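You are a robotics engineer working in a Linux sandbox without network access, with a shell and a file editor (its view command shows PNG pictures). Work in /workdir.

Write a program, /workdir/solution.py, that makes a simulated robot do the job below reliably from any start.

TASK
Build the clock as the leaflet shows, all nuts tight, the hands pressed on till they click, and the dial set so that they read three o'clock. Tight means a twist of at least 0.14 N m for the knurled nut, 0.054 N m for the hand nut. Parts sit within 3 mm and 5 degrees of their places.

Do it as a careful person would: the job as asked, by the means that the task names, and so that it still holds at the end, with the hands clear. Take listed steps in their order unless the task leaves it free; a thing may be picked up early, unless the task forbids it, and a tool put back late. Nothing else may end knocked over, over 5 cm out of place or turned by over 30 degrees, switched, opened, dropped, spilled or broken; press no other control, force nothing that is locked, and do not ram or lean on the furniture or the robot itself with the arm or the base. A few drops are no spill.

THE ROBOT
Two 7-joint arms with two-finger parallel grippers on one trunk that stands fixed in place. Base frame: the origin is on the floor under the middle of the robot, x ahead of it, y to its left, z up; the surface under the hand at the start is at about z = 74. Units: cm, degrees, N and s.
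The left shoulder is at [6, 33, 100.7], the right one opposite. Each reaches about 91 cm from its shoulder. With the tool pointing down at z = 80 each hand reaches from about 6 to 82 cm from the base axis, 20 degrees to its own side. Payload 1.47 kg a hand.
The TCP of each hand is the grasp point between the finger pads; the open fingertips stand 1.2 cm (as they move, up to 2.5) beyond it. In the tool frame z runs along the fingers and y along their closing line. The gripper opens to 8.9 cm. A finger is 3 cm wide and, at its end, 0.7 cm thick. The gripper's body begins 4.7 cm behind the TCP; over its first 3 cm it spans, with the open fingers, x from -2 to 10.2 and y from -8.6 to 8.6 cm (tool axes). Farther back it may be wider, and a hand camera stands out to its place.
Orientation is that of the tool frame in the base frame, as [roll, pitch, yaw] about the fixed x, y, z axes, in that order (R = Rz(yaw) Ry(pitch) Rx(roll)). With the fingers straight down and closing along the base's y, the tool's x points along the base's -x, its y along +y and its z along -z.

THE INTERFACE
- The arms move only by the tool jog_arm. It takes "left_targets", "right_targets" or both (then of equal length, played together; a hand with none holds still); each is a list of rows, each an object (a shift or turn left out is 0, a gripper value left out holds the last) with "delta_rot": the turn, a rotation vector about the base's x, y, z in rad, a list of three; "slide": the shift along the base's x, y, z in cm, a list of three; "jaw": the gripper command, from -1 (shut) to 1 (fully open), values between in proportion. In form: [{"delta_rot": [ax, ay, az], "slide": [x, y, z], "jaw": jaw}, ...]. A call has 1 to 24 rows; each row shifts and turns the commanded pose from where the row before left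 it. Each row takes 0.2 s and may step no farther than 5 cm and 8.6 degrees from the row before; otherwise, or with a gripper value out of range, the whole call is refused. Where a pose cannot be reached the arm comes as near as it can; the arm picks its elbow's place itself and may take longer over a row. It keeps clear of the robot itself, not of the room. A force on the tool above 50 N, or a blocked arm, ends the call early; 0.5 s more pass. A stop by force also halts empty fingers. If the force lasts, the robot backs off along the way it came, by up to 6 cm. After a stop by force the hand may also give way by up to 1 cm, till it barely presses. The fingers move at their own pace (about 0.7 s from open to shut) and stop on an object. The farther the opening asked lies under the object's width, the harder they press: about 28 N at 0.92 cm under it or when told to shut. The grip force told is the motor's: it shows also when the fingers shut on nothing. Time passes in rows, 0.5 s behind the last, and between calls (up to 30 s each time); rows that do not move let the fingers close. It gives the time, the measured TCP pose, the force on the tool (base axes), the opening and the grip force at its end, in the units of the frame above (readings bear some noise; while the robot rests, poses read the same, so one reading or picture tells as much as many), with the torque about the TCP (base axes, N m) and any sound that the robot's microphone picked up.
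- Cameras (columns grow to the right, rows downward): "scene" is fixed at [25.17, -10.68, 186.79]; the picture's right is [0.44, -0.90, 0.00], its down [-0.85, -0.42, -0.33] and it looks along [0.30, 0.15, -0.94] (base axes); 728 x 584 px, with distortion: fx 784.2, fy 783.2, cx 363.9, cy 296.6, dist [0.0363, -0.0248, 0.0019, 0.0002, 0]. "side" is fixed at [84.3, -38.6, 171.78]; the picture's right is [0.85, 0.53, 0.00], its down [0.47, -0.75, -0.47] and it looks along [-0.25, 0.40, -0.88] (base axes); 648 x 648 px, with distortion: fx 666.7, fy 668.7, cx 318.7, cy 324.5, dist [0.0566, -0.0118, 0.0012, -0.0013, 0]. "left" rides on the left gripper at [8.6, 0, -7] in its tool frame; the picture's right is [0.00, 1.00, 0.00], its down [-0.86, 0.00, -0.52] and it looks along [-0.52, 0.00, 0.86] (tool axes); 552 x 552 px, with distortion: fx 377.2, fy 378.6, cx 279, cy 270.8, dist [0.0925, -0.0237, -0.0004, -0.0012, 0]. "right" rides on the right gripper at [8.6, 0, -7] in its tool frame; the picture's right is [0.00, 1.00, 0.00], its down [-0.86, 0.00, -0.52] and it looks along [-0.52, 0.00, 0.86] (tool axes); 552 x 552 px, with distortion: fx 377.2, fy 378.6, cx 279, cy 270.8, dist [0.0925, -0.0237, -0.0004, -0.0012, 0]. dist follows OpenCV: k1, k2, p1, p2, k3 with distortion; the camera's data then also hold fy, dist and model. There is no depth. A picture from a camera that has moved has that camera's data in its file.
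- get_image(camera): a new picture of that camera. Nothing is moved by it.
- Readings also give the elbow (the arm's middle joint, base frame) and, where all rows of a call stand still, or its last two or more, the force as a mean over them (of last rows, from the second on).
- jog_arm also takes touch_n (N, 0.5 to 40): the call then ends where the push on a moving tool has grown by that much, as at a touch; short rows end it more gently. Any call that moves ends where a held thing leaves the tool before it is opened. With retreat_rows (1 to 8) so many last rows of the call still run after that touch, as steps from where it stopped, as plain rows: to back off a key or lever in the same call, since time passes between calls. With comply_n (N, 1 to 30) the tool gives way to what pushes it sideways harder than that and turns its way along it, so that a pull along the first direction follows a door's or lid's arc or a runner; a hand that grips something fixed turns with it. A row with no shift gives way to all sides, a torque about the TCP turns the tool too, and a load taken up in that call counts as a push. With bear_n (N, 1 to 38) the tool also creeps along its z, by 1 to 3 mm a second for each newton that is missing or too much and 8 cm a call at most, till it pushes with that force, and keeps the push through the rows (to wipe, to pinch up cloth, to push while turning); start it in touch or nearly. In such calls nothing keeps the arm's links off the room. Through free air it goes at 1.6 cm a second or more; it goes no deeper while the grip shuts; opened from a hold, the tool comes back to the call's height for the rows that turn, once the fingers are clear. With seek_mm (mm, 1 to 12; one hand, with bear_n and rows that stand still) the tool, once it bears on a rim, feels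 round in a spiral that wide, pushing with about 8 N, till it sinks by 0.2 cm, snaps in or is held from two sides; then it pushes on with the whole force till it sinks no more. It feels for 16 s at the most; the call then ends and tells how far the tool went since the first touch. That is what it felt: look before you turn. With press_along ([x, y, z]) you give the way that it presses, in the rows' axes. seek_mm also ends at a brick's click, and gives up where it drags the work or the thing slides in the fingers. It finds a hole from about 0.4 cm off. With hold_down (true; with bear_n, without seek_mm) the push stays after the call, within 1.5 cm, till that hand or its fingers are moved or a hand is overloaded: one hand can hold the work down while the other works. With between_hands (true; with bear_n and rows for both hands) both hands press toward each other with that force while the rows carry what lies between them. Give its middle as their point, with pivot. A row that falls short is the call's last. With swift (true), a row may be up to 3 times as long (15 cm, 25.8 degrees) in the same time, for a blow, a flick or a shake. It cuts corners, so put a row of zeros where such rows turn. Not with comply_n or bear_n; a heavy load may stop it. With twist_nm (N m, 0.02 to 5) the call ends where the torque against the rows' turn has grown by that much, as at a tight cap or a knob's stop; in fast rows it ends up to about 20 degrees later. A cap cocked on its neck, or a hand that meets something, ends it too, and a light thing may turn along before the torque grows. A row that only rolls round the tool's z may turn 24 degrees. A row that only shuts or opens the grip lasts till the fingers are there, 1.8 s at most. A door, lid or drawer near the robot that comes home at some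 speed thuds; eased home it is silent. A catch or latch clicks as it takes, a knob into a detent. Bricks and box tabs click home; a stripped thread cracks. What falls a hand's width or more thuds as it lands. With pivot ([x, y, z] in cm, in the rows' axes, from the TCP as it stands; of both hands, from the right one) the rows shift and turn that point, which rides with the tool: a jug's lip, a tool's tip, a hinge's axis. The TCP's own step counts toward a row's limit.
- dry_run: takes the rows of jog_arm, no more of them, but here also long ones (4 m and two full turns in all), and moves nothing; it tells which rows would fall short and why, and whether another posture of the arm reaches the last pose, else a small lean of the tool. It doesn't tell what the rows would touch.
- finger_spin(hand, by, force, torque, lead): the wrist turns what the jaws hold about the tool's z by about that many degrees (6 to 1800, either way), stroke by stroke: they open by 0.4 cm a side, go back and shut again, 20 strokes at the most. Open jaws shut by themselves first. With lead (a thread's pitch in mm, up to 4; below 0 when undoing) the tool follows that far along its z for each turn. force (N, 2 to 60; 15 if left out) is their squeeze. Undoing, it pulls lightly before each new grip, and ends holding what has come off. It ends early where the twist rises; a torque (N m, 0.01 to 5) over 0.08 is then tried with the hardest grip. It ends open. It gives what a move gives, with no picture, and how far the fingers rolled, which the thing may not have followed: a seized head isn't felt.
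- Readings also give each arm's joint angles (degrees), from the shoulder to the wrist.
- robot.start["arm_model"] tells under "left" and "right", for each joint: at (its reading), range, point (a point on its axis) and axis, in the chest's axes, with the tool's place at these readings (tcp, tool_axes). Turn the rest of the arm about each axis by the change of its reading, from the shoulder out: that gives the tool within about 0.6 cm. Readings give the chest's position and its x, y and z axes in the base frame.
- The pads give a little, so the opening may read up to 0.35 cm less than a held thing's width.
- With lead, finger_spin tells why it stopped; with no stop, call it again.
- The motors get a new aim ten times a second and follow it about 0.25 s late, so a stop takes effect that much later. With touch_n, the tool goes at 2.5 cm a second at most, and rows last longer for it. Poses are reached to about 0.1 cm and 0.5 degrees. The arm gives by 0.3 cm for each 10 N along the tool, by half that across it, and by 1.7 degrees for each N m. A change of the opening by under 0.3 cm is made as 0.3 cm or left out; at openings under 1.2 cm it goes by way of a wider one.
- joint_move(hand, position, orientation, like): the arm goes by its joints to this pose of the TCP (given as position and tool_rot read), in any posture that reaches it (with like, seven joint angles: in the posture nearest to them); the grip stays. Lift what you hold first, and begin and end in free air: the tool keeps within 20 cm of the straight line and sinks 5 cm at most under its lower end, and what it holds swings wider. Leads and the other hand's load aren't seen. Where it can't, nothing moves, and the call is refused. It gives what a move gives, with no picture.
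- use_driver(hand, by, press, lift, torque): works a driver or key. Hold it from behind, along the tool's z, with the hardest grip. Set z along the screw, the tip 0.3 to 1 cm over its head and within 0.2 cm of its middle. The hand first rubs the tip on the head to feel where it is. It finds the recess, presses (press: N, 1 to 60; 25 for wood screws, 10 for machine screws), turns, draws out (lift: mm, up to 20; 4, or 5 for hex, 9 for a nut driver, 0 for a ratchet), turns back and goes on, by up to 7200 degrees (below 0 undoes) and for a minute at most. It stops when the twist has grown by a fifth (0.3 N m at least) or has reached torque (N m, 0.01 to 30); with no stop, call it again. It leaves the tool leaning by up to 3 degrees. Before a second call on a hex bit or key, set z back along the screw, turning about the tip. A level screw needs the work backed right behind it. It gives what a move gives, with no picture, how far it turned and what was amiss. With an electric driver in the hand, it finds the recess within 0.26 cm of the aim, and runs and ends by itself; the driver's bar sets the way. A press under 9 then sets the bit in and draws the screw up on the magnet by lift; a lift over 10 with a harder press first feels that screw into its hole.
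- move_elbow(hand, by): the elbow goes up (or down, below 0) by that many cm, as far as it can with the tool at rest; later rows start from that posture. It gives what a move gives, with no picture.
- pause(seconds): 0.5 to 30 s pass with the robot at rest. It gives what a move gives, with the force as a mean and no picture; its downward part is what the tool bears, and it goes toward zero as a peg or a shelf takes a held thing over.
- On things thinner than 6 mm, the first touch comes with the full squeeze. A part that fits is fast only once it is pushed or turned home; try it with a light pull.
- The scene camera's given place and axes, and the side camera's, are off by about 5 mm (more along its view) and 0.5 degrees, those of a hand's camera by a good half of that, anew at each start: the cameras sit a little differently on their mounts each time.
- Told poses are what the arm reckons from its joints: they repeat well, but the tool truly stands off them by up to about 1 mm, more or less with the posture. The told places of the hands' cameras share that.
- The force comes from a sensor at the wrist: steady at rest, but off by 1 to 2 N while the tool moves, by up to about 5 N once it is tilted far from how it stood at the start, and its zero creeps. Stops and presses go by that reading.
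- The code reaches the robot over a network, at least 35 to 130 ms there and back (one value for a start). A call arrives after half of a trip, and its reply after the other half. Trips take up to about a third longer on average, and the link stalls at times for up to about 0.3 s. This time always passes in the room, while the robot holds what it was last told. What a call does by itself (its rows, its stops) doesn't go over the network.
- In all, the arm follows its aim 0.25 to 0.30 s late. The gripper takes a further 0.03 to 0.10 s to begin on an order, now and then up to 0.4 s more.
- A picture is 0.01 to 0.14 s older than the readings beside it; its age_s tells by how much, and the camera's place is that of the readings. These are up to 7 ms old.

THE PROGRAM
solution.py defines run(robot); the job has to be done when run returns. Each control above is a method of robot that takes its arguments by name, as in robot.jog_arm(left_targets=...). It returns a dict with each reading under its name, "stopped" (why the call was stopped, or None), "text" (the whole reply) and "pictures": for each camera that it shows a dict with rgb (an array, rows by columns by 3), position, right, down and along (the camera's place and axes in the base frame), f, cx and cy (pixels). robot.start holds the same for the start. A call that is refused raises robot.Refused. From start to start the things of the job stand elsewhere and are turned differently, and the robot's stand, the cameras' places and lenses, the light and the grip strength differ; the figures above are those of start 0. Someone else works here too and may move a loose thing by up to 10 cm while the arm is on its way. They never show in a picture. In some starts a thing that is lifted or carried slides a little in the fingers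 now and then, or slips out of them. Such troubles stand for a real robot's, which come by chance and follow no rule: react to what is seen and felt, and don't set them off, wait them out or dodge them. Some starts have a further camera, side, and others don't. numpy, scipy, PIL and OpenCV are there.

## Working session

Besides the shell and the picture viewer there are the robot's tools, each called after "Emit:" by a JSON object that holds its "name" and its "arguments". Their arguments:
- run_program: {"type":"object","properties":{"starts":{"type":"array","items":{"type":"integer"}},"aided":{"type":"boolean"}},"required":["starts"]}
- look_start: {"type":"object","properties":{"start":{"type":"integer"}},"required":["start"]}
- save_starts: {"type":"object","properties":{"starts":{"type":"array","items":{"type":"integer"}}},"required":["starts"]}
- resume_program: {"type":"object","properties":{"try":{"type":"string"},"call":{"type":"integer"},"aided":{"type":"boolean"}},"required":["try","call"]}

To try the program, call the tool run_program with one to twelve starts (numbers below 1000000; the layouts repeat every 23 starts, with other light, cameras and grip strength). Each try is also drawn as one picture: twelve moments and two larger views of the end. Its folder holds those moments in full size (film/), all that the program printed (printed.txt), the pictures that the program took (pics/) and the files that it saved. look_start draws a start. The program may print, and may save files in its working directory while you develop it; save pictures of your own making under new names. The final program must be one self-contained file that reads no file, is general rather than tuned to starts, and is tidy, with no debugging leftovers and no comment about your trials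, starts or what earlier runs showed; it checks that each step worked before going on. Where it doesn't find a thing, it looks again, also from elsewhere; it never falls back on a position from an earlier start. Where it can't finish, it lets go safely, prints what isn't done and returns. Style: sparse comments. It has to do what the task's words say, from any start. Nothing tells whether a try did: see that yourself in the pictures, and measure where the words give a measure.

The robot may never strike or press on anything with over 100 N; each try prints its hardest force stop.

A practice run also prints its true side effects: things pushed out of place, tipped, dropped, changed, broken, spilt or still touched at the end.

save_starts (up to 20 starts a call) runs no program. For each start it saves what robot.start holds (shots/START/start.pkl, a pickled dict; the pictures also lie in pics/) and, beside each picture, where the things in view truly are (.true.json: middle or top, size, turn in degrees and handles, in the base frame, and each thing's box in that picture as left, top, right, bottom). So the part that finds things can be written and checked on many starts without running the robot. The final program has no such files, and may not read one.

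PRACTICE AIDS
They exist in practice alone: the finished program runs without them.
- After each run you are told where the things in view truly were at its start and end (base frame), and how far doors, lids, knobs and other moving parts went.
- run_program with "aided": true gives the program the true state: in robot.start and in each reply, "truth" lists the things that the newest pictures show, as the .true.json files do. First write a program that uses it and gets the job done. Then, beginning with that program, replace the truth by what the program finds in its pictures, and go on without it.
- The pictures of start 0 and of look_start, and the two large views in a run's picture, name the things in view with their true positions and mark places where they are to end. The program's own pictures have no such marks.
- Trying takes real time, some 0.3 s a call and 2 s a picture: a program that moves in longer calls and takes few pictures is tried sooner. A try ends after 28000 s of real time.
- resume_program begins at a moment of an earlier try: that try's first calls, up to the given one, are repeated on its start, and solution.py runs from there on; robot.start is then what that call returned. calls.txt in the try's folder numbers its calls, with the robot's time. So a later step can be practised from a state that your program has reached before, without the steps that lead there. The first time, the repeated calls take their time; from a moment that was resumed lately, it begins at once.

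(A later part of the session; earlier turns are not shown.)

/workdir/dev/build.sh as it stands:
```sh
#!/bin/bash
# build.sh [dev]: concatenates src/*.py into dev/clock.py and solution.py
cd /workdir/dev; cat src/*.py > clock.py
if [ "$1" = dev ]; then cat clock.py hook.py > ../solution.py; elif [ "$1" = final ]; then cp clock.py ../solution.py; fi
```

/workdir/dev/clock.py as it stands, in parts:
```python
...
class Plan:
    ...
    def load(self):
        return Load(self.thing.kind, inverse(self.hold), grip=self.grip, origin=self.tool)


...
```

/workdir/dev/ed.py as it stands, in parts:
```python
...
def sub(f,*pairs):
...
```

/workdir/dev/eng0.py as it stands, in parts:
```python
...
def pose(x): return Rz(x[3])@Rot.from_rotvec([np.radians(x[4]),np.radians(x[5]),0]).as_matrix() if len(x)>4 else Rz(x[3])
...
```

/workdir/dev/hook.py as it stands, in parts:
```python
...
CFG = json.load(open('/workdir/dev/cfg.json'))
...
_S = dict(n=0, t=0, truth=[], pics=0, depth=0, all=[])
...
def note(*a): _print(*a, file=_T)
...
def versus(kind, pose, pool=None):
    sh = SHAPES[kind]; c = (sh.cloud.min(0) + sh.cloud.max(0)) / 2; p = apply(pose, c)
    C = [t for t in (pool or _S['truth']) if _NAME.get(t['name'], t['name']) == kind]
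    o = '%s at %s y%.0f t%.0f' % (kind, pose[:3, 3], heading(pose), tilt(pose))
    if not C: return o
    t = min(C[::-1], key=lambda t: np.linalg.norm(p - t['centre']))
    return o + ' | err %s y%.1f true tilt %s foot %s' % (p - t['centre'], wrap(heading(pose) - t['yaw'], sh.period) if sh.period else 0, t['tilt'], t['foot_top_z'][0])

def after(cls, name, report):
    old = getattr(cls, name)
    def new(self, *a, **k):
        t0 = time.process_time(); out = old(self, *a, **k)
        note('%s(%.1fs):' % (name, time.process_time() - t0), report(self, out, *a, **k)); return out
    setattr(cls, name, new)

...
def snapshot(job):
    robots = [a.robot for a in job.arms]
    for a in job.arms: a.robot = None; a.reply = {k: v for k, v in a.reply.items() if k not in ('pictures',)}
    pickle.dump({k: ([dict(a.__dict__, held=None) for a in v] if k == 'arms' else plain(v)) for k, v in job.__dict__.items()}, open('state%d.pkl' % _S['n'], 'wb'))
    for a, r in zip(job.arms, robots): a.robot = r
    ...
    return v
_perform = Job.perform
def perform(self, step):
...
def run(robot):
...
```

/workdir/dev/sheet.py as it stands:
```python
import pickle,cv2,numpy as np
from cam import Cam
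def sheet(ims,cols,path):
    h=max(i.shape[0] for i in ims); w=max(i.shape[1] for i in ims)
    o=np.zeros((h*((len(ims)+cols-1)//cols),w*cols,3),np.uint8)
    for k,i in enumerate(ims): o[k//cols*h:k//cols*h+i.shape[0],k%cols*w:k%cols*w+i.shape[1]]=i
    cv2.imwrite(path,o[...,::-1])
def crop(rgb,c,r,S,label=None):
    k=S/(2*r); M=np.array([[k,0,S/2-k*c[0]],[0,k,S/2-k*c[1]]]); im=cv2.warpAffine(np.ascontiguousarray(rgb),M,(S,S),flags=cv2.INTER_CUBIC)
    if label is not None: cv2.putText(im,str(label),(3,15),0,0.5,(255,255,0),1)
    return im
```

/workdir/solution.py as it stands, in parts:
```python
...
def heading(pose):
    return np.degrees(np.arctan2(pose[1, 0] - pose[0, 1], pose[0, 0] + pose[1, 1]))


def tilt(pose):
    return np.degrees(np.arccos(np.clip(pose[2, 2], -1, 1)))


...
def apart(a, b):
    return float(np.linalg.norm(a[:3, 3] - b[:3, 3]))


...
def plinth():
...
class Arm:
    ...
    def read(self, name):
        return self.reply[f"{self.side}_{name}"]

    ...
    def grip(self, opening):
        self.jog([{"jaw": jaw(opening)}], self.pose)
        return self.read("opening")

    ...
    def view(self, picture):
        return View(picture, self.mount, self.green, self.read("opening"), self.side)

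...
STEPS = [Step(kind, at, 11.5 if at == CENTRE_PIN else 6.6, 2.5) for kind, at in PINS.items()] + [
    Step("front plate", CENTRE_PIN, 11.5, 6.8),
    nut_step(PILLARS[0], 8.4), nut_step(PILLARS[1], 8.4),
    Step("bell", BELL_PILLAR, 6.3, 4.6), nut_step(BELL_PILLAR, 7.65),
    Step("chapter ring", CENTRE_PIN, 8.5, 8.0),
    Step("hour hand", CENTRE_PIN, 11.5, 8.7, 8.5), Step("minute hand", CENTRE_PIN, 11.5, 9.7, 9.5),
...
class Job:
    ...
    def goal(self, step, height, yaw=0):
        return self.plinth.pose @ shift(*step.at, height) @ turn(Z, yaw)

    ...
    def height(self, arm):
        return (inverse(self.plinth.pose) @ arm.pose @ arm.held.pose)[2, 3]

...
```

```bash
cd /workdir/dev/src; sed -n 251,600p g_job.py
```

```text
            costs = np.repeat(awkward, 12) + np.maximum(0, (8 if trouble > 10 else 6) - margins) / 2
            order = np.argsort(costs, kind="stable")
            order = order[(margins[order] > 1.5) & (np.repeat(distances, 12)[order] < 66)]
            for batch in np.array_split(order[:720], 6):
                beside = [shift(z=LIFT) @ tools[batch], tools[batch] @ shift(z=-LIFT)]
                total = costs[batch] + tool_costs(arm, self.other(arm), tools[batch], beside, boxes, cloud)
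                if np.isfinite(total).any():
                    return tools[batch[total.argmin()]]
        return None


class Job(Workshop):
    """The moves that build the clock."""

    # -------- a part in the fingers

    def gauge(self, arm, view, leaning=False):
        """Measures how the part sits in the fingers."""
        load = arm.held
        pose = view.tool @ load.pose
        across = np.cross(view.tool[:3, 1], pose[:3, 2])
        across /= np.linalg.norm(across)
        axes = frame(apply(view.tool, (0, 0, tip(load.grip.width) - 0.5)),
                     np.c_[across, np.cross(pose[:3, 2], across), pose[:3, 2]])
        views = windows(load.shape, pose, [view])
        spin, sway = load.shape.period and 1.0, 4 if load.grip.high - load.grip.low < 0.8 else 1
        spread = (0.2, 0.1, 0.1, sway, 3, 2 * spin) if leaning else (0.12, 0.05, 0, 0, 0, 1.5 * spin)
        pose, load.score = fit(load.shape, pose, views, spread, grains_for(load.kind, pose, views, 1.0)[-3:], axes)
        load.pose = load.gauged = inverse(view.tool) @ pose
        load.view = view

    def recheck(self, arm):
        """Takes a picture, and allows for it if the part has slid in the fingers."""
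        load, view = arm.held, arm.look()
        slide, likeness = slide_between(load.shape, load.gauged, load.view, view)
        if likeness > 0.35:
            load.pose = inverse(view.tool) @ shift(z=-slide * (slide > 0.12)) @ view.tool @ load.gauged
        return view

    def pick(self, step):
        """Takes up a loose part for this step and returns the arm that holds it."""
        things = [thing for thing in self.loose if thing.kind == step.kind]
        if not things:
            self.doubts = [doubt for doubt in self.doubts if doubt.kind != step.kind]
            raise Setback(f"no {step.kind} is to be seen")
        for _ in range(4):
            plans = [plan for thing in things if (plan := self.plan_pick(thing, step))]
            if not plans:
                self.doubts += things
                raise Setback(f"the {step.kind} cannot be grasped where it lies")
            plan = min(plans, key=lambda plan: plan.cost - 8 * plan.thing.credit())
            self.other(plan.arm).park()
            plan.arm.travel(plan.tool @ shift(z=-LOOK_BACK), opening=OPEN)
            views = [plan.arm.look()]
            if self.track(plan.thing, views):
                plan.arm.go(plan.tool @ shift(z=-4.5), opening=plan.grip.opening)
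                if self.track(plan.thing, views + [plan.arm.look()]):
                    self.grasp(plan)
                    return plan.arm
            things = [plan.thing]
        raise Setback(f"the {step.kind} does not lie still")

    def close_on(self, arm, tool, grip):
        """Goes in along the tool and shuts the fingers; tells whether something of the right width is between them."""
        arm.go(tool @ shift(z=-3.5))
        arm.glide(tool, step=0.7, touch_n=7)
        return apart(arm.pose, tool) < 0.3 and abs(arm.grip(0) - grip.width) < 0.4

    def grasp(self, plan):
        arm, lean = plan.arm, tilt(plan.thing.pose)
        if not self.close_on(arm, plan.tool, plan.grip):
            self.misses.append(plan.tool)
            raise Setback(f"the fingers missed the {plan.thing.kind}")
        self.loose.remove(plan.thing)
        self.handled.add(plan.thing.kind)
        arm.held = plan.load()
        if lean < 25:
            self.gauge(arm, arm.look(), lean > 1)
        else:
            arm.held.gauged, arm.held.view = arm.held.pose, arm.look()
        arm.go(shift(z=LIFT) @ plan.tool, step=1.0)

    def carry(self, arm, goal):
        path = low_path(arm, goal, self.obstacles())
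        if path is not None and arm.follow(path):
            arm.go(goal, step=2.0)
        else:
            arm.travel(goal)

    def set_down(self, arm, step):
        """Puts the held part on a free spot of the table, or else back where it lay."""
        load = arm.held
        for _ in range(3):
            tool = self.plan_rest(arm, step, load)
            tool = load.origin if tool is None else tool
            self.carry(arm, shift(z=LIFT) @ tool)
            arm.glide(shift(z=1.4) @ tool, step=0.8, touch_n=5)
            arm.glide(shift(z=0.03) @ tool, step=0.25, touch_n=4)
            if arm.pose[2, 3] < tool[2, 3] + 1.2:
                break
            self.ground.bare[np.linalg.norm(CELLS - tool[:2, 3], axis=1) < 5] = False
        self.let_go(arm, load.grip.opening)
        self.loose.append(Thing(step.kind, fallen(load.kind, tool @ load.pose), 0.5))
        arm.go(arm.pose @ shift(z=-LIFT), step=1.2)

    def let_go(self, arm, opening):
        arm.held = None
        arm.grip(opening)

    # -------- putting a part on

    def aim(self, arm, step, yaw, height):
        return self.goal(step, height, yaw) @ inverse(arm.held.pose)

    def height(self, arm):
        return (inverse(self.plinth.pose) @ arm.pose @ arm.held.pose)[2, 3]

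    def lower(self, arm, step):
        """Lets the part down its pin under a light push; tells whether it got to its rest."""
        ring = step.kind == "chapter ring"
        push = {"bear_n": 3 if ring else 4, "press_along": [0, 0, -1]}
        remedies = ["circle", "wiggle"] * 2 if ring else ["seek", "wiggle"] * 2
        gap = self.height(arm) - step.rest
        for _ in range(18):
            arm.jog([{}] * int(np.clip(6 * gap + 3, 3, 24)), comply_n=2, **push)
            before, gap = gap, self.height(arm) - step.rest
            if gap < -0.5:
                return False
            if before - gap > 0.12:
                continue
            if gap > 0.2:
                self.recheck(arm)
                gap = self.height(arm) - step.rest
            if gap < 0.2 or gap < 0.33 and len(remedies) < 4:
                return True
            if not remedies:
                break
            remedy = remedies.pop(0)
            if remedy == "seek" and gap > step.entry - step.rest - 0.45:
                arm.jog([{}] * 3, seek_mm=3, **push)
            elif remedy == "circle":
                spiral = np.vstack([spokes(11) * 0.1, spokes(11) * 0.2, [0, 0, 0]])
                arm.jog([jog_row(slide) for slide in np.diff(spiral, axis=0, prepend=0)], comply_n=2.5, **push)
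            else:
                swing = Z * np.radians(0.5 if step.kind in LARGE else 2.0)
                pivot = (arm.pose @ arm.held.pose)[:3, 3] - arm.pose[:3, 3]
                rows = [jog_row(0 * Z, way * swing) for way in [1] * 4 + [-1] * 8 + [1] * 4]
                arm.jog(rows, comply_n=2, pivot=pivot.tolist(), **push)
            gap = self.height(arm) - step.rest
        return False

    def put_on(self, arm, step, yaw):
        """Puts the held part on its pin and keeps hold of it."""
        self.carry(arm, self.aim(arm, step, yaw, OVER_PINS))
        for _ in range(2):
            self.track_plinth(self.recheck(arm), arm.held)
            arm.go(self.aim(arm, step, yaw, OVER_PINS))
            if step.entry < OVER_PINS - 2:
                arm.go(self.aim(arm, step, yaw, step.entry + 0.9), step=1.0, touch_n=6)
                self.track_plinth(self.recheck(arm), arm.held)
            arm.go(self.aim(arm, step, yaw, step.entry + 0.8), self.aim(arm, step, yaw, step.entry + 0.25), step=0.4)
            if self.lower(arm, step):
                # The part on its pin tells more exactly than any picture where the plinth stands.
                error = (arm.pose @ arm.held.pose - self.goal(step, 0))[:2, 3]
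                self.plinth.pose = shift(*error) @ self.plinth.pose
                return
            arm.jog([jog_row(0.4 * Z)] * int((step.entry + 1.2 - self.height(arm)) / 0.4 + 1), comply_n=2)
            arm.go(shift(z=OVER_PINS - self.height(arm)) @ arm.pose)
        raise Setback(f"the {step.kind} does not go onto its pin")

    def place(self, step):
        """Fetches a part and puts it on; returns the arm, its hold of the part, and the part's yaw on the plinth."""
        for _ in range(5):
            arm = self.pick(step)
            if (yaw := self.plan_fit(arm, step)) is not None:
                self.put_on(arm, step, yaw)
                return arm, inverse(arm.held.gauged), yaw
            self.set_down(arm, step)
        raise Setback(f"no grasp was found with which the {step.kind} can be fitted")

    def feel_for(self, step):
        """Like place, for a part that is in its place already; None if the fingers do not find it there."""
        grip, holds, pitches, costs = grasps(Thing(step.kind, self.goal(step, step.rest)))
        holds, costs = holds[pitches == 0], costs[pitches == 0]
        options = [(costs + self.fitting_costs(arm, step, self.goal(step, step.seat) @ holds), arm) for arm in self.arms]
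        costs, arm = min(options, key=lambda option: option[0].min())
        if not np.isfinite(costs.min()):
            return None
        hold = holds[costs.argmin()]
        self.other(arm).park()
        arm.travel(self.goal(step, OVER_PINS) @ hold, opening=4.5 + grip.offset / 2)
        self.track_plinth(arm.look())
        arm.go(self.goal(step, OVER_PINS) @ hold, opening=grip.width + 1.0)
        if self.close_on(arm, self.goal(step, step.rest) @ hold, grip):
            return arm, hold, 0
        self.withdraw(arm, step)
        return None

    def withdraw(self, arm, step):
        """Opens the fingers, lifts them over the pins and takes a picture."""
        opening, top = GRIPS[step.kind].width + 0.9, self.plinth.pose[2, 3] + OVER_PINS + 3.5
        self.let_go(arm, max(opening, arm.read("opening")))
        arm.go(shift(z=2.0) @ arm.pose, step=0.8)
        arm.go(shift(z=max(2.0, top - arm.pose[2, 3])) @ arm.pose, opening=max(4.5, opening))
        return arm.look()

    # -------- making it fast

    def screw(self, arm, step, hold):
        """Runs the nut down till the twist has risen to the torque wanted."""
        self.let_go(arm, GRIPS[step.kind].width + 0.8)
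        spot = frame(self.goal(step, step.rest)[:3, 3]) @ turn(Z, heading(arm.pose @ inverse(hold)))
        arm.glide(spot @ shift(*-hold[:2, 3]) @ hold, step=0.3, touch_n=5)
        rolled = 0
        while rolled < 360 * (10 * (step.rest - step.seat) / step.lead + 2):
            stopped = arm.command("finger_spin", hand=arm.side, by=1100, lead=step.lead, torque=step.torque)
            rolled += max(90, abs(arm.reply["fingers rolled"]))
            if "torque" in str(stopped):
                return
            if stopped:
                break
        raise Setback(f"the {step.kind} does not come tight")

    def true_up(self, arm, step, hold, view, height, within):
        """Turns a part on its pin till it points as the leaflet shows."""
        grip = GRIPS[step.kind]
        for _ in range(8):
            if (seen := self.inspect(view, step, 0, height)) is None:
                break
            error = wrap(heading(seen.pose))
            if abs(error) < within:
                return
            # The fingers keep clear of the arms or the blade, and of as much of the clock as they can.
            turned = np.clip(error, -40, 40)
            start = self.goal(step, height + 0.03, turned)
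            arm.go(shift(z=3.5) @ start @ hold, opening=grip.width + 0.9)
            if not self.close_on(arm, start @ hold, grip):
                break
            arm.go(*(start @ turn(Z, -turned * share) @ hold for share in (0.25, 0.5, 0.75, 1)))
            view = self.withdraw(arm, step)
        raise Setback(f"the {step.kind} does not point the right way")

    def press(self, arm, step):
        """Presses a hand home with the fingertips on its boss; tells whether it clicked."""
        gap = 0.75
        x, y = arm.pose[:2, 0]
        boss = frame(self.goal(step, step.rest + 1.0)[:3, 3]) @ aimed(np.degrees(np.arctan2(y, x))) @ shift(z=-tip(gap))
        arm.go(shift(z=3.2) @ boss, opening=1.5)
        arm.go(shift(z=0.4) @ boss, step=1.0)
        arm.grip(gap)
        for force in (8, 16, 24, 32, 38, None):
            if force:
                arm.jog([{}] * 5, bear_n=force)
            else:
                arm.jog([jog_row(-0.06 * Z)] * 4 + [{}] * 2)
            if clicked := "snap" in str(arm.reply.get("heard")):
                break
        arm.go(shift(z=0.5 + 0.03 * max(0, arm.read("force")[2])) @ arm.pose, step=0.5)
        return clicked

    def is_fast(self, arm, step, hold):
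        """Tries a hand with a light pull."""
        tool = self.goal(step, step.seat + 0.1) @ hold
        arm.go(shift(z=3.5) @ tool, opening=GRIPS[step.kind].width + 0.9)
        if not self.close_on(arm, tool, GRIPS[step.kind]):
            return False
        resists = arm.glide(shift(z=0.5) @ tool, step=0.05, touch_n=3) is not None
        arm.glide(tool, step=0.1, touch_n=6)
        return resists

    def perform(self, step, placed):
        arm, hold, yaw = placed
        if step.lead:
            self.screw(arm, step, hold)
        view = self.withdraw(arm, step)
        if step.kind in POINTERS:
            self.true_up(arm, step, hold, view, step.rest, 1.8)
        elif not self.inspect(view, step, yaw, step.seat) and (step.kind == "chapter ring" or not step.lead):
            if step.kind == "chapter ring" or not (placed := self.feel_for(step)):
                raise Setback(f"the {step.kind} is not in its place")
            self.withdraw(placed[0], step)
        if step.seat < step.rest and not step.lead:
            fast = self.press(arm, step)
            view = self.withdraw(arm, step)
            if not fast:
                fast = self.is_fast(arm, step, hold)
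                view = self.withdraw(arm, step)
            if not fast:
                raise Setback(f"the {step.kind} does not click home")
            self.true_up(arm, step, hold, view, step.seat, 2.8)
        self.fitted.append(Thing(step.kind, shift(*step.at, step.seat) @ turn(Z, yaw)))

    # -------- the whole

    def clear_hands(self, step):
        for arm in self.arms:
            if arm.held:
                self.set_down(arm, step)
            elif arm.mount is not None and arm.pose[2, 3] < CRUISE - 3:
                arm.grip(min(OPEN, arm.read("opening") + 1.0))
                arm.glide(arm.pose @ shift(z=-LIFT), step=1.0)

    def start_over(self, step, setbacks):
        """Takes stock anew. If a part has gone missing, tries its place and the rest of the clock."""
        self.clear_hands(step)
        self.survey(max(0, setbacks - 1))
        wanted = sum(other.kind == step.kind for other in self.todo)
        if step.kind in self.handled and sum(thing.kind == step.kind for thing in self.loose) < wanted:
            self.search_clock(step)
            if not any(thing.astray for thing in self.loose):
                return self.feel_for(step)
        return None

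    def build(self):
        setbacks = 0
        while self.todo and setbacks < 9:
            step = self.todo[0]
            try:
                placed = self.start_over(step, setbacks) if setbacks or self.plinth is None else None
                self.perform(step, placed or self.place(step))
                print(f"fitted the {step.kind}")
                self.todo.pop(0)
                setbacks = 0
            except Setback as setback:
                print(f"setback: {setback}")
                setbacks += 1
        for _ in range(3):
            try:
                self.clear_hands(step)
                for arm in self.arms:
                    arm.park()
                break
            except Setback as setback:
                print(f"setback: {setback}")
        print("not done: " + ", ".join(step.kind for step in self.todo) if self.todo else "the clock is built")


def run(robot):
    Job(robot).build()
```

```bash
cd /workdir/dev; cat ed.py tr.sh g.sh rv.py t5.py; ls ../runs; df -h /workdir; nproc; free -g
```

```text
import sys
def sub(f,*pairs):
    p='/workdir/dev/'+(f if '.' in f else 'src/'+{'a':'a_base','b':'b_shapes','c':'c_vision','d':'d_find','e':'e_arm','f':'f_plan','g':'g_job'}[f]+'.py'); s=open(p).read()
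    for a,b in zip(pairs[::2],pairs[1::2]):
        if isinstance(a,tuple):
            i=s.index(a[0]); j=s.index(a[1],i+1) if a[1] else len(s); s=s[:i]+b+s[j:]
        else:
            assert s.count(a)==1,(s.count(a),a); s=s.replace(a,b)
    open(p,'w').write(s)
#!/bin/bash
# tr.sh run from to : trace lines between two call numbers
awk -v a=$2 -v b=$3 '/^   \.[0-9]+ /{n=substr($1,2)+0} n>=a&&n<=b' /workdir/runs/$1/trace.txt | grep -v '^   s0\|^$\| pic ' | sed "s/ J\[[^]]*\]//; s/'//g; s/\[ */[/g; s/ *\]/]/g; s/  */ /g; s/([0-9.]*s)//" | cut -c1-${4:-150}
#!/bin/bash
# compact in-hand report
for r in "$@"; do echo "-- $r"; awk '/^   \.[0-9]+ pic/{n=$1} /^===/{printf "\n%s %s: ",$2,$3} /^gauge/{match($0,/err \[[^]]*\]/); printf " G%s%s",n,substr($0,RSTART+4,RLENGTH-4)} /^recheck/{match($0,/ d\[[^]]*\]/); d=substr($0,RSTART+2,RLENGTH-2); match($0,/err .*tilt [0-9]+/); e=substr($0,RSTART+4,RLENGTH-4); gsub(/true tilt /,"t",e); gsub(/ y-?0.0/,"",e); printf " %s%s",n,e} /^lower/{printf " L%s%s",substr($2,1,1),$4} /^## setback/{printf " SB"}' $r/trace.txt | sed 's/\[ */[/g; s/ *\]/]/g; s/  */ /g; s/0\././g'; echo; done
# helpers for looking into a run's folder
from clock import *
import pickle,glob,sys,time,json,os
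from sheet import sheet,crop
np.set_printoptions(precision=2,suppress=True,linewidth=170)
NAME={'clock plinth':'plinth','wheel board':'board','spring barrel':'barrel','clock anchor':'anchor','clock bell':'bell'}
def rundir(r): return glob.glob(f'/workdir/runs/{r}')[0] if '_' in str(r) else sorted(glob.glob(f'/workdir/runs/*_start{r}'))[-1]
_st={}
def state(r,n=None):
    d=rundir(r); fs=sorted(glob.glob(d+'/state*.pkl'),key=lambda f:int(f.split('state')[-1][:-4]))
    f=[x for x in fs if n is None or int(x.split('state')[-1][:-4])<=n]; f=f[-1] if f else fs[0]
    if f not in _st: _st[f]=pickle.load(open(f,'rb'))
    return _st[f]
def pic(r,n):
    d=rundir(r); p,T,rep=pickle.load(open(d+'/p%04d.pkl'%n,'rb')); p['rgb']=cv2.imdecode(p['rgb'],1)
    import re; w={'l':OPEN,'r':OPEN}
    for l in open(d+'/trace.txt'):
        if m:=re.match(r'   \.\d+ \d+s \S+ ([lr])\d+ .* w([\d.]+) J',l): w[m[1]]=float(m[2])
        if l.startswith('   .%d pic'%n): side=l.split()[-1]; break
    a=state(r)['arms'][side=='right']
    for t in T: t['kind']=NAME.get(t['name'],t['name'])
    v=View(p,a['mount'],a['green'],w[side[0]],side); v.T=T; v.rep=rep
    return v
def true_pose(v,kind,near=None):
    C=[t for t in v.T if t['kind']==kind]
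    if not C: return None
    t=min(C,key=lambda t:0 if near is None else np.linalg.norm(np.subtract(t['centre'],near)))
    sh=SHAPES[kind]; c=(sh.cloud.min(0)+sh.cloud.max(0))/2
    return frame(t['centre'])@turn(Z,t['yaw'])@frame(-c)
def overlay(v,shape,pose,size=300,label=None,r=None):
    E=shape.edges; eye=apply(inverse(pose),v.pose[:3,3])-E[:,:3]; k=((eye*E[:,6:9]).sum(1)>0)^((eye*E[:,9:12]).sum(1)>0)
    u=v.pixels(apply(pose,E[k,:3])); c=(u.max(0)+u.min(0))/2; r=r or np.ptp(u,axis=0).max()*.65+4
    im=crop(v.rgb,c,r,size,label)
    for q in (u-c)*size/2/r+size/2: cv2.circle(im,tuple(np.round(q*16).astype(int)),16,(255,0,255),-1,cv2.LINE_AA,4)
    return im
def show(ims,cols=None): sheet(ims,cols or min(len(ims),3),'/workdir/view/a.png')
def pics(r): return sorted(int(f[-8:-4]) for f in glob.glob(rundir(r)+'/p[0-9]*.pkl'))
def survey_views(r): return [pic(r,n) for n in pics(r)[:12]]
def all_truth(V):
    out=[]
    for v in V:
        for t in v.T:
            if not any(o['name']==t['name'] and np.linalg.norm(np.subtract(o['centre'],t['centre']))<.5 for o in out): out.append(t)
    return out
KINDS=[s.kind for s in STEPS]
import truth as TR
def unplain(v):
    if isinstance(v,list): return [unplain(x) for x in v]
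    if isinstance(v,tuple) and v and isinstance(v[0],str) and v[0]=='@':
        o=object.__new__(globals()[v[1]]); o.__dict__.update({k:unplain(x) for k,x in v[2].items()}); return o
    return v
def job(r,n=None):
    st=state(r,n); j=object.__new__(Job); j.__dict__.update({k:unplain(v) for k,v in st.items()}); j.arms=[object.__new__(Arm) for _ in range(2)]
    j.todo=STEPS[-len(j.todo):]
    for a,d in zip(j.arms,st['arms']): a.__dict__.update(d)
    return j
def topmap(j,k=6):
    im=np.zeros((len(CELL_XS)*k,len(CELL_YS)*k,3),np.uint8); im[...,1]=cv2.resize(j.ground.bare.reshape(len(CELL_XS),-1).astype(np.uint8)*70,None,fx=k,fy=k,interpolation=0)
    def put(c,col):
        for p in c: cv2.circle(im,(int((p[1]-CELL_YS[0]+.5)*k),int((p[0]-CELL_XS[0]+.5)*k)),1,col(p),-1)
    put(j.ground.cloud,lambda p:(255,int(min(255,(p[2]-74)*12)),0))
    for t in [j.plinth]+j.loose: put(t.cloud(),lambda p:(90,140,255))
    return np.ascontiguousarray(im[::-1,::-1])
# planner dry run on all layouts, from truth (tilted parts from stock files where there are some)
from rv import *
class Rob: pass
def setup(lay):
    r=Rob(); r.start=TR.start(lay); J=Job(r); f=f'stock/{lay+46}.pkl'
    if os.path.exists(f):
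        F,J.ground=pickle.load(open(f,'rb')); F=[Thing(*x) for x in F]
    else:
        F=[]; J.ground=pickle.load(open('stock/46.pkl','rb'))[1]; J.ground.cloud=J.ground.cloud[J.ground.cloud[:,0]>88]; J.ground.bare[:]=True
        for t in TR.truth(lay):
            k=NAME.get(t['name'],t['name'])
            if k in SHAPES:
                sh=SHAPES[k]; c=(sh.cloud.min(0)+sh.cloud.max(0))/2
                F.append(Thing(k,frame([*t['centre'][:2],max(74,t['foot_top_z'][0])])@turn(Z,t['yaw'])@shift(-c[0],-c[1],0),.6))
    J.plinth=[f for f in F if f.kind=='plinth'][0]; J.loose=[f for f in F if f is not J.plinth]
    for a in J.arms: a.pose=a.home
    return J
def dry(J,st):
    o=''; worst=0
    for it in range(4):
        T=[t for t in J.loose if t.kind==st.kind]
        if not T: return o+' none',99
        P=[p for t in T if (p:=J.plan_pick(t,st))]
        if not P: J.loose.remove(T[0]); return o+' NOPLAN(%s)'%T[0].middle.round(),99
        p=min(P,key=lambda p:p.cost); a=p.arm; J.loose.remove(p.thing); a.held=p.load(); y=J.plan_fit(a,st); a.pose=shift(z=LIFT)@p.tool
        o+=' %s%s%.0f/%.1f'%(a.side[0].upper(),'' if p.grip is GRIPS[st.kind] else 'w',a.held.pitch,p.cost); worst=max(worst,p.cost)
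        goal=J.aim(a,st,y,OVER_PINS) if y is not None else J.plan_rest(a,st,a.held)
        if low_path(a,goal if y is not None else shift(z=LIFT)@goal,J.obstacles()) is None: o+='^'
        a.pose=a.home
        if y is not None: return o,worst
        P=fallen(st.kind,goal@a.held.pose); o+='>%s'%('t%.0f'%tilt(P) if tilt(P)>1 else '')
        if tilt(P)>1:
            A=min(resting_attitudes(SHAPES[st.kind]),key=lambda A:-A[2,:3]@P[2,:3]); c=apply(P,SHAPES[st.kind].middle)
            P=max(shift(c[0],c[1],TABLE)@laid(SHAPES[st.kind],A,range(0,360,5)),key=lambda Q:Q[:3,2]@P[:3,2])
        J.loose.append(Thing(st.kind,P))
    return o+' STUCK',99
if __name__=='__main__':
  for lay in map(int,sys.argv[1:]):
    J=setup(lay); out=[]; t0=time.time()
    for st in STEPS:
        o,w=dry(J,st); J.fitted.append(Thing(st.kind,shift(*st.at,st.seat)))
        if '>' in o or '^' in o or w>5: out.append(st.kind[:4]+st.kind[-2:]+o)
    print(lay,J.plinth.pose[:2,3].round(),'%.0fs'%(time.time()-t0),'; '.join(out),flush=True)
003_start13
004_start29
005_start20
006_start20
007_start57
007_start59
007_start60
008_start46
008_start47
008_start48
008_start49
008_start50
008_start51
008_start52
008_start58
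008_start61
008_start63
008_start64
008_start67
009_start58
010_start58
011_start58
012_start58
013_start46
013_start48
013_start51
013_start58
014_start46
014_start48
014_start50
014_start51
014_start52
014_start58
Filesystem      Size  Used Avail Use% Mounted on
/dev/vda        252G  3.5G   78G   5% /
2
               total        used        free      shared  buff/cache   available
Mem:               3           0           3           0           0           3
Swap:              0           0           0
```

View /workdir/start0/pics/000_scene.png

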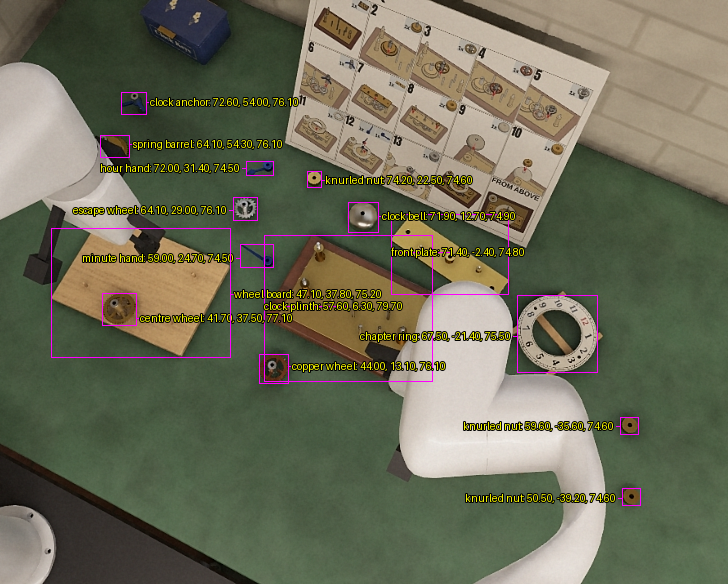

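```bash
cd /workdir/dev; python - <<'E'
from ed import sub
sub('hook.py',
("_perform = Job.perform","def run(robot)"),
'''_place = Job.place
def place(self, step):
    note('\\n=== %s (call %d, %.0fs, cpu %.0f)' % (step.kind, _S['n'], _S['t'], time.process_time())); snapshot(self)
    if len(STEPS) - len(self.todo) >= CFG.get('until', 99): raise KeyboardInterrupt
    return _place(self, step)
Job.place = place

''')
E
cat > reports.py <<'E'
after(Job, 'survey', lambda j, o, v: ''.join('\n   s%.2f ' % t.score + versus(t.kind, t.pose, _S['all']) for t in [j.plinth] + j.loose))
after(Job, 'track_plinth', lambda j, o, *a: 's%.2f ' % j.plinth.score + versus('plinth', j.plinth.pose))
after(Job, 'track', lambda j, o, t, views: '%s s%.2f ' % (o, t.score) + versus(t.kind, t.pose))
after(Job, 'gauge', lambda j, o, arm, view, *a: 's%.2f inhand %s lean %.1f ' % (arm.held.score, arm.held.pose[:3, 3], 180 - tilt(arm.held.pose)) + versus(arm.held.kind, view.tool @ arm.held.pose))
after(Job, 'plan_pick', lambda j, o, t, step: o and 'cost %.1f %s direct %s w%.1f pitch %.0f lean %.0f' % (o.cost, o.arm.side, o.direct, o.grip.width, o.load().pitch, 180 - tilt(o.tool)))
after(Job, 'inspect', lambda j, o, view, step, yaw, h: 'None' if o is None else 's%.2f dz %.2f yaw %.1f ' % (o.score, o.pose[2, 3] - h, heading(o.pose)) + versus(o.kind, j.plinth.pose @ o.pose))
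after(Job, 'lower', lambda j, o, arm, step: '%s dz %.2f off %s' % (o, j.height(arm) - step.rest, (arm.pose @ arm.held.pose - j.goal(step, 0))[:2, 3]))
after(Job, 'search_clock', lambda j, o, step: ' '.join('s%.2f ' % t.score + versus(t.kind, t.pose) for t in j.loose if t.astray))
after(Job, 'feel_for', lambda j, o, step: bool(o))
after(Job, 'press', lambda j, o, *a: o)
after(Job, 'is_fast', lambda j, o, *a: o)
after(Job, 'recheck', lambda j, view, arm: 'slid %.2f ' % apart(arm.held.pose, arm.held.gauged) + versus(arm.held.kind, view.tool @ arm.held.pose))
_low = low_path
def low_path(*a):
    p = _low(*a)
    if p is None: note('low_path: None')
    return p
if CFG.get('nospin'):
    def _screw(self, arm, step, hold): pass
    Job.screw = _screw
E
./build.sh dev; cd ..; python -c "
import ast;ast.parse(open('solution.py').read())"; pip list 2>/dev/null | grep -i "flake\|lint"; rm -rf runs/013_*; echo '{"nospin":1}' > dev/cfg.json
```

```text
(no output)
```

Emit:
{"name": "run_program", "arguments": {"starts": [48,51,52,58], "aided": true}}

```text
start 48: the program ran to its end; ended at 715 s after 464 calls; force stops 0; side effects: none; picture: runs/015_start48/film.png
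truly, at the start (base frame, cm): clock plinth middle [57.6, 3.5, 79.7], turned -90.0 degrees; spring barrel middle [68.9, 21.3, 76.1], turned -95.0 degrees; centre wheel middle [70.4, 43.7, 76.1], turned 28.0 degrees; copper wheel middle [42.9, -6.9, 76.1], turned -16.0 degrees; escape wheel middle [73.0, 36.4, 76.1], turned -153.0 degrees; clock anchor middle [66.9, 34.7, 76.1], turned -113.0 degrees; front plate middle [42.7, -38.4, 75.6], turned 116.0 degrees; chapter ring middle [68.4, -28.2, 75.5], turned -120.0 degrees; clock bell middle [39.2, 8.8, 74.9], turned -12.0 degrees; knurled nut middle [69.7, -5.3, 74.6], turned -21.0 degrees; knurled nut middle [42.5, 3.2, 74.6], turned 161.0 degrees; hour hand middle [45.9, 10.0, 74.5], turned -75.0 degrees; minute hand middle [39.7, 42.6, 74.5], turned 8.0 degrees; hand nut middle [65.1, -12.8, 74.5], turned -142.0 degrees; knurled nut middle [34.2, -10.5, 74.6], turned 5.0 degrees; plate rest middle [47.5, -28.1, 74.7], turned -104.0 degrees
truly, at the end (base frame, cm): clock plinth middle [57.6, 3.5, 79.7], turned -90.0 degrees; spring barrel middle [56.1, 7.0, 78.6], turned -146.0 degrees; centre wheel middle [56.1, 3.5, 78.6], turned 78.0 degrees; copper wheel middle [54.1, 1.3, 78.6], turned 35.0 degrees; escape wheel middle [55.1, -1.2, 78.6], turned 153.0 degrees; clock anchor middle [57.7, -1.3, 78.6], turned -89.0 degrees; front plate middle [56.0, 3.4, 81.6], turned 90.0 degrees; chapter ring middle [56.1, 3.4, 82.1], turned -90.0 degrees; clock bell middle [62.1, 12.3, 79.5], turned -131.0 degrees; knurled nut middle [62.1, 12.3, 81.6], turned -14.0 degrees; knurled nut middle [56.1, -4.3, 82.4], turned 149.0 degrees; hour hand middle [56.1, 1.9, 83.0], turned -90.0 degrees; minute hand middle [58.5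, 3.5, 84.0], turned -90.0 degrees; hand nut middle [56.1, 3.5, 85.6], turned -170.0 degrees; knurled nut middle [56.1, 11.3, 82.4], turned -26.0 degrees; plate rest middle [47.5, -28.1, 74.7], turned -104.0 degrees
truly, parts that move: casket lid turns from 0 (shut) to 100 (open) degrees: -0 at the start, -0 to -0 on the way, -0 at the end
[309 487s] setback: the chapter ring slipped out of the fingers
[464 714s] the clock is built
calls 464 pics 113 sim 714s cpu 42s mem 245MB

start 51: the program ran to its end; ended at 805 s after 500 calls; force stops 0; side effects: none; picture: runs/015_start51/film.png
truly, at the start (base frame, cm): clock plinth middle [62.6, 8.5, 79.7], turned -90.0 degrees; spring barrel middle [68.2, 50.9, 76.1], turned 61.0 degrees; centre wheel middle [91.4, 36.0, 76.1], turned -140.0 degrees; copper wheel middle [53.9, 43.0, 77.1], turned -130.0 degrees; escape wheel middle [72.1, 30.9, 76.1], turned 31.0 degrees; clock anchor middle [47.2, 12.4, 76.1], turned -23.0 degrees; front plate middle [68.3, -37.1, 74.8], turned -39.0 degrees; chapter ring middle [71.2, -19.1, 75.5], turned -98.0 degrees; clock bell middle [76.1, 42.3, 74.9], turned 166.0 degrees; knurled nut middle [71.9, 36.5, 74.6], turned -24.0 degrees; knurled nut middle [62.2, -9.2, 74.6], turned 149.0 degrees; hour hand middle [79.5, 34.7, 74.5], turned 125.0 degrees; minute hand middle [78.5, 15.5, 74.5], turned -94.0 degrees; hand nut middle [75.2, 25.6, 74.5], turned -125.0 degrees; knurled nut middle [45.2, 0.6, 74.6], turned 62.0 degrees; wheel board middle [58.6, 34.4, 75.2], turned -98.0 degrees
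truly, at the end (base frame, cm): clock plinth middle [62.6, 8.5, 79.7], turned -90.0 degrees; spring barrel middle [61.1, 12.0, 78.6], turned -19.0 degrees; centre wheel middle [61.1, 8.6, 78.6], turned 45.0 degrees; copper wheel middle [59.1, 6.3, 78.6], turned -87.0 degrees; escape wheel middle [60.2, 3.9, 78.6], turned -8.0 degrees; clock anchor middle [62.7, 3.8, 78.6], turned -89.0 degrees; front plate middle [61.2, 8.5, 81.6], turned -90.0 degrees; chapter ring middle [61.2, 8.6, 82.1], turned -90.0 degrees; clock bell middle [67.1, 17.4, 79.5], turned 146.0 degrees; knurled nut middle [67.1, 17.3, 81.6], turned -47.0 degrees; knurled nut middle [61.1, 0.7, 82.4], turned -161.0 degrees; hour hand middle [61.1, 7.0, 83.0], turned -90.0 degrees; minute hand middle [63.5, 8.5, 84.0], turned -90.0 degrees; hand nut middle [61.1, 8.5, 85.6], turned -106.0 degrees; knurled nut middle [61.1, 16.3, 82.4], turned 23.0 degrees; wheel board middle [58.6, 34.4, 75.2], turned -98.0 degrees
truly, parts that move: casket lid turns from 0 (shut) to 100 (open) degrees: -0 at the start, -0 to -0 on the way, -0 at the end
[77 128s] setback: the centre wheel is not where it was seen
[500 805s] the clock is built
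calls 500 pics 124 sim 805s cpu 47s mem 228MB

start 52: the program ran to its end; ended at 794 s after 495 calls; force stops 0; side effects: none; picture: runs/015_start52/film.png
truly, at the start (base frame, cm): clock plinth middle [46.3, 6.6, 79.7], turned -80.0 degrees; spring barrel middle [63.8, 57.9, 76.1], turned 1.0 degrees; centre wheel middle [60.9, 5.8, 76.1], turned -2.0 degrees; copper wheel middle [73.6, 30.3, 76.1], turned -9.0 degrees; escape wheel middle [43.2, 28.3, 76.1], turned -79.0 degrees; clock anchor middle [38.5, 39.2, 76.1], turned 94.0 degrees; front plate middle [50.4, -30.8, 75.8], turned 135.0 degrees; chapter ring middle [62.6, -20.5, 75.5], turned -91.0 degrees; clock bell middle [70.0, 10.9, 74.9], turned 100.0 degrees; knurled nut middle [72.4, 18.6, 74.6], turned -35.0 degrees; knurled nut middle [60.7, -9.5, 74.6], turned -91.0 degrees; hour hand middle [78.9, 44.3, 74.5], turned -143.0 degrees; minute hand middle [79.5, 37.4, 74.5], turned 152.0 degrees; hand nut middle [73.2, -19.1, 74.5], turned -50.0 degrees; knurled nut middle [60.7, -1.2, 74.6], turned 92.0 degrees; wheel board middle [56.1, 36.0, 75.2], turned -90.0 degrees
truly, at the end (base frame, cm): clock plinth middle [46.3, 6.6, 79.7], turned -79.0 degrees; spring barrel middle [44.2, 9.8, 78.6], turned -89.0 degrees; centre wheel middle [44.8, 6.4, 78.6], turned -66.0 degrees; copper wheel middle [43.3, 3.8, 78.6], turned -47.0 degrees; escape wheel middle [44.8, 1.5, 78.6], turned -132.0 degrees; clock anchor middle [47.2, 2.0, 78.6], turned -81.0 degrees; front plate middle [44.9, 6.3, 81.6], turned 100.0 degrees; chapter ring middle [44.9, 6.3, 82.1], turned -80.0 degrees; clock bell middle [49.2, 16.1, 79.5], turned 20.0 degrees; knurled nut middle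 [46.2, -1.3, 82.4], turned 104.0 degrees; knurled nut middle [43.4, 14.0, 82.4], turned -120.0 degrees; hour hand middle [45.1, 4.8, 83.0], turned -79.0 degrees; minute hand middle [47.2, 6.7, 84.0], turned -81.0 degrees; hand nut middle [44.8, 6.3, 85.6], turned -25.0 degrees; knurled nut middle [49.1, 16.1, 81.6], turned -19.0 degrees; wheel board middle [56.1, 36.0, 75.2], turned -90.0 degrees
truly, parts that move: casket lid turns from 0 (shut) to 100 (open) degrees: -0 at the start, -0 to -0 on the way, -0 at the end
[94 164s] setback: the copper wheel slipped out of the fingers
[495 794s] the clock is built
calls 495 pics 127 sim 794s cpu 45s mem 245MB

start 58: the program ran to its end; ended at 613 s after 407 calls; force stops 0; side effects: none; picture: runs/015_start58/film.png
truly, at the start (base frame, cm): clock plinth middle [56.1, 1.0, 79.7], turned -94.0 degrees; spring barrel middle [80.2, 36.4, 76.1], turned -81.0 degrees; centre wheel middle [57.8, 50.1, 76.1], turned -179.0 degrees; copper wheel middle [70.1, 8.3, 76.1], turned 31.0 degrees; escape wheel middle [38.4, 41.4, 76.1], turned 136.0 degrees; clock anchor middle [56.4, 27.2, 77.1], turned -52.0 degrees; front plate middle [63.5, -43.5, 74.8], turned -15.0 degrees; chapter ring middle [64.4, -22.7, 75.5], turned -124.0 degrees; clock bell middle [58.3, 35.0, 75.9], turned -7.0 degrees; knurled nut middle [44.5, 16.2, 74.6], turned 128.0 degrees; knurled nut middle [71.7, -6.0, 74.6], turned -142.0 degrees; hour hand middle [34.8, 23.7, 74.5], turned -57.0 degrees; minute hand middle [75.1, 30.3, 74.5], turned 68.0 degrees; hand nut middle [44.1, -14.9, 74.5], turned -14.0 degrees; knurled nut middle [70.7, -34.8, 74.6], turned 14.0 degrees; plate rest middle [50.1, -23.5, 74.7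], turned -90.0 degrees
truly, at the end (base frame, cm): clock plinth middle [56.1, 1.0, 79.7], turned -94.0 degrees; spring barrel middle [54.9, 4.6, 78.6], turned -157.0 degrees; centre wheel middle [54.7, 1.1, 78.6], turned -132.0 degrees; copper wheel middle [52.5, -0.9, 78.6], turned 136.0 degrees; escape wheel middle [53.3, -3.5, 78.6], turned 62.0 degrees; clock anchor middle [55.9, -3.7, 78.6], turned -95.0 degrees; front plate middle [54.6, 1.1, 81.6], turned -95.0 degrees; chapter ring middle [54.6, 1.1, 82.1], turned -95.0 degrees; clock bell middle [61.3, 9.4, 79.5], turned -11.0 degrees; knurled nut middle [55.2, 8.9, 82.4], turned 43.0 degrees; knurled nut middle [61.3, 9.5, 81.6], turned 141.0 degrees; hour hand middle [54.5, -0.4, 83.0], turned -94.0 degrees; minute hand middle [57.0, 0.9, 84.0], turned -95.0 degrees; hand nut middle [54.6, 1.1, 85.6], turned 1.0 degrees; knurled nut middle [54.0, -6.6, 82.4], turned 90.0 degrees; wheel board middle [57.5, 31.6, 75.2], turned -92.0 degrees
truly, parts that move: casket lid turns from 0 (shut) to 100 (open) degrees: -0 at the start, -0 to -0 on the way, -0 at the end
[407 612s] the clock is built
calls 407 pics 96 sim 612s cpu 32s mem 250MB
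```

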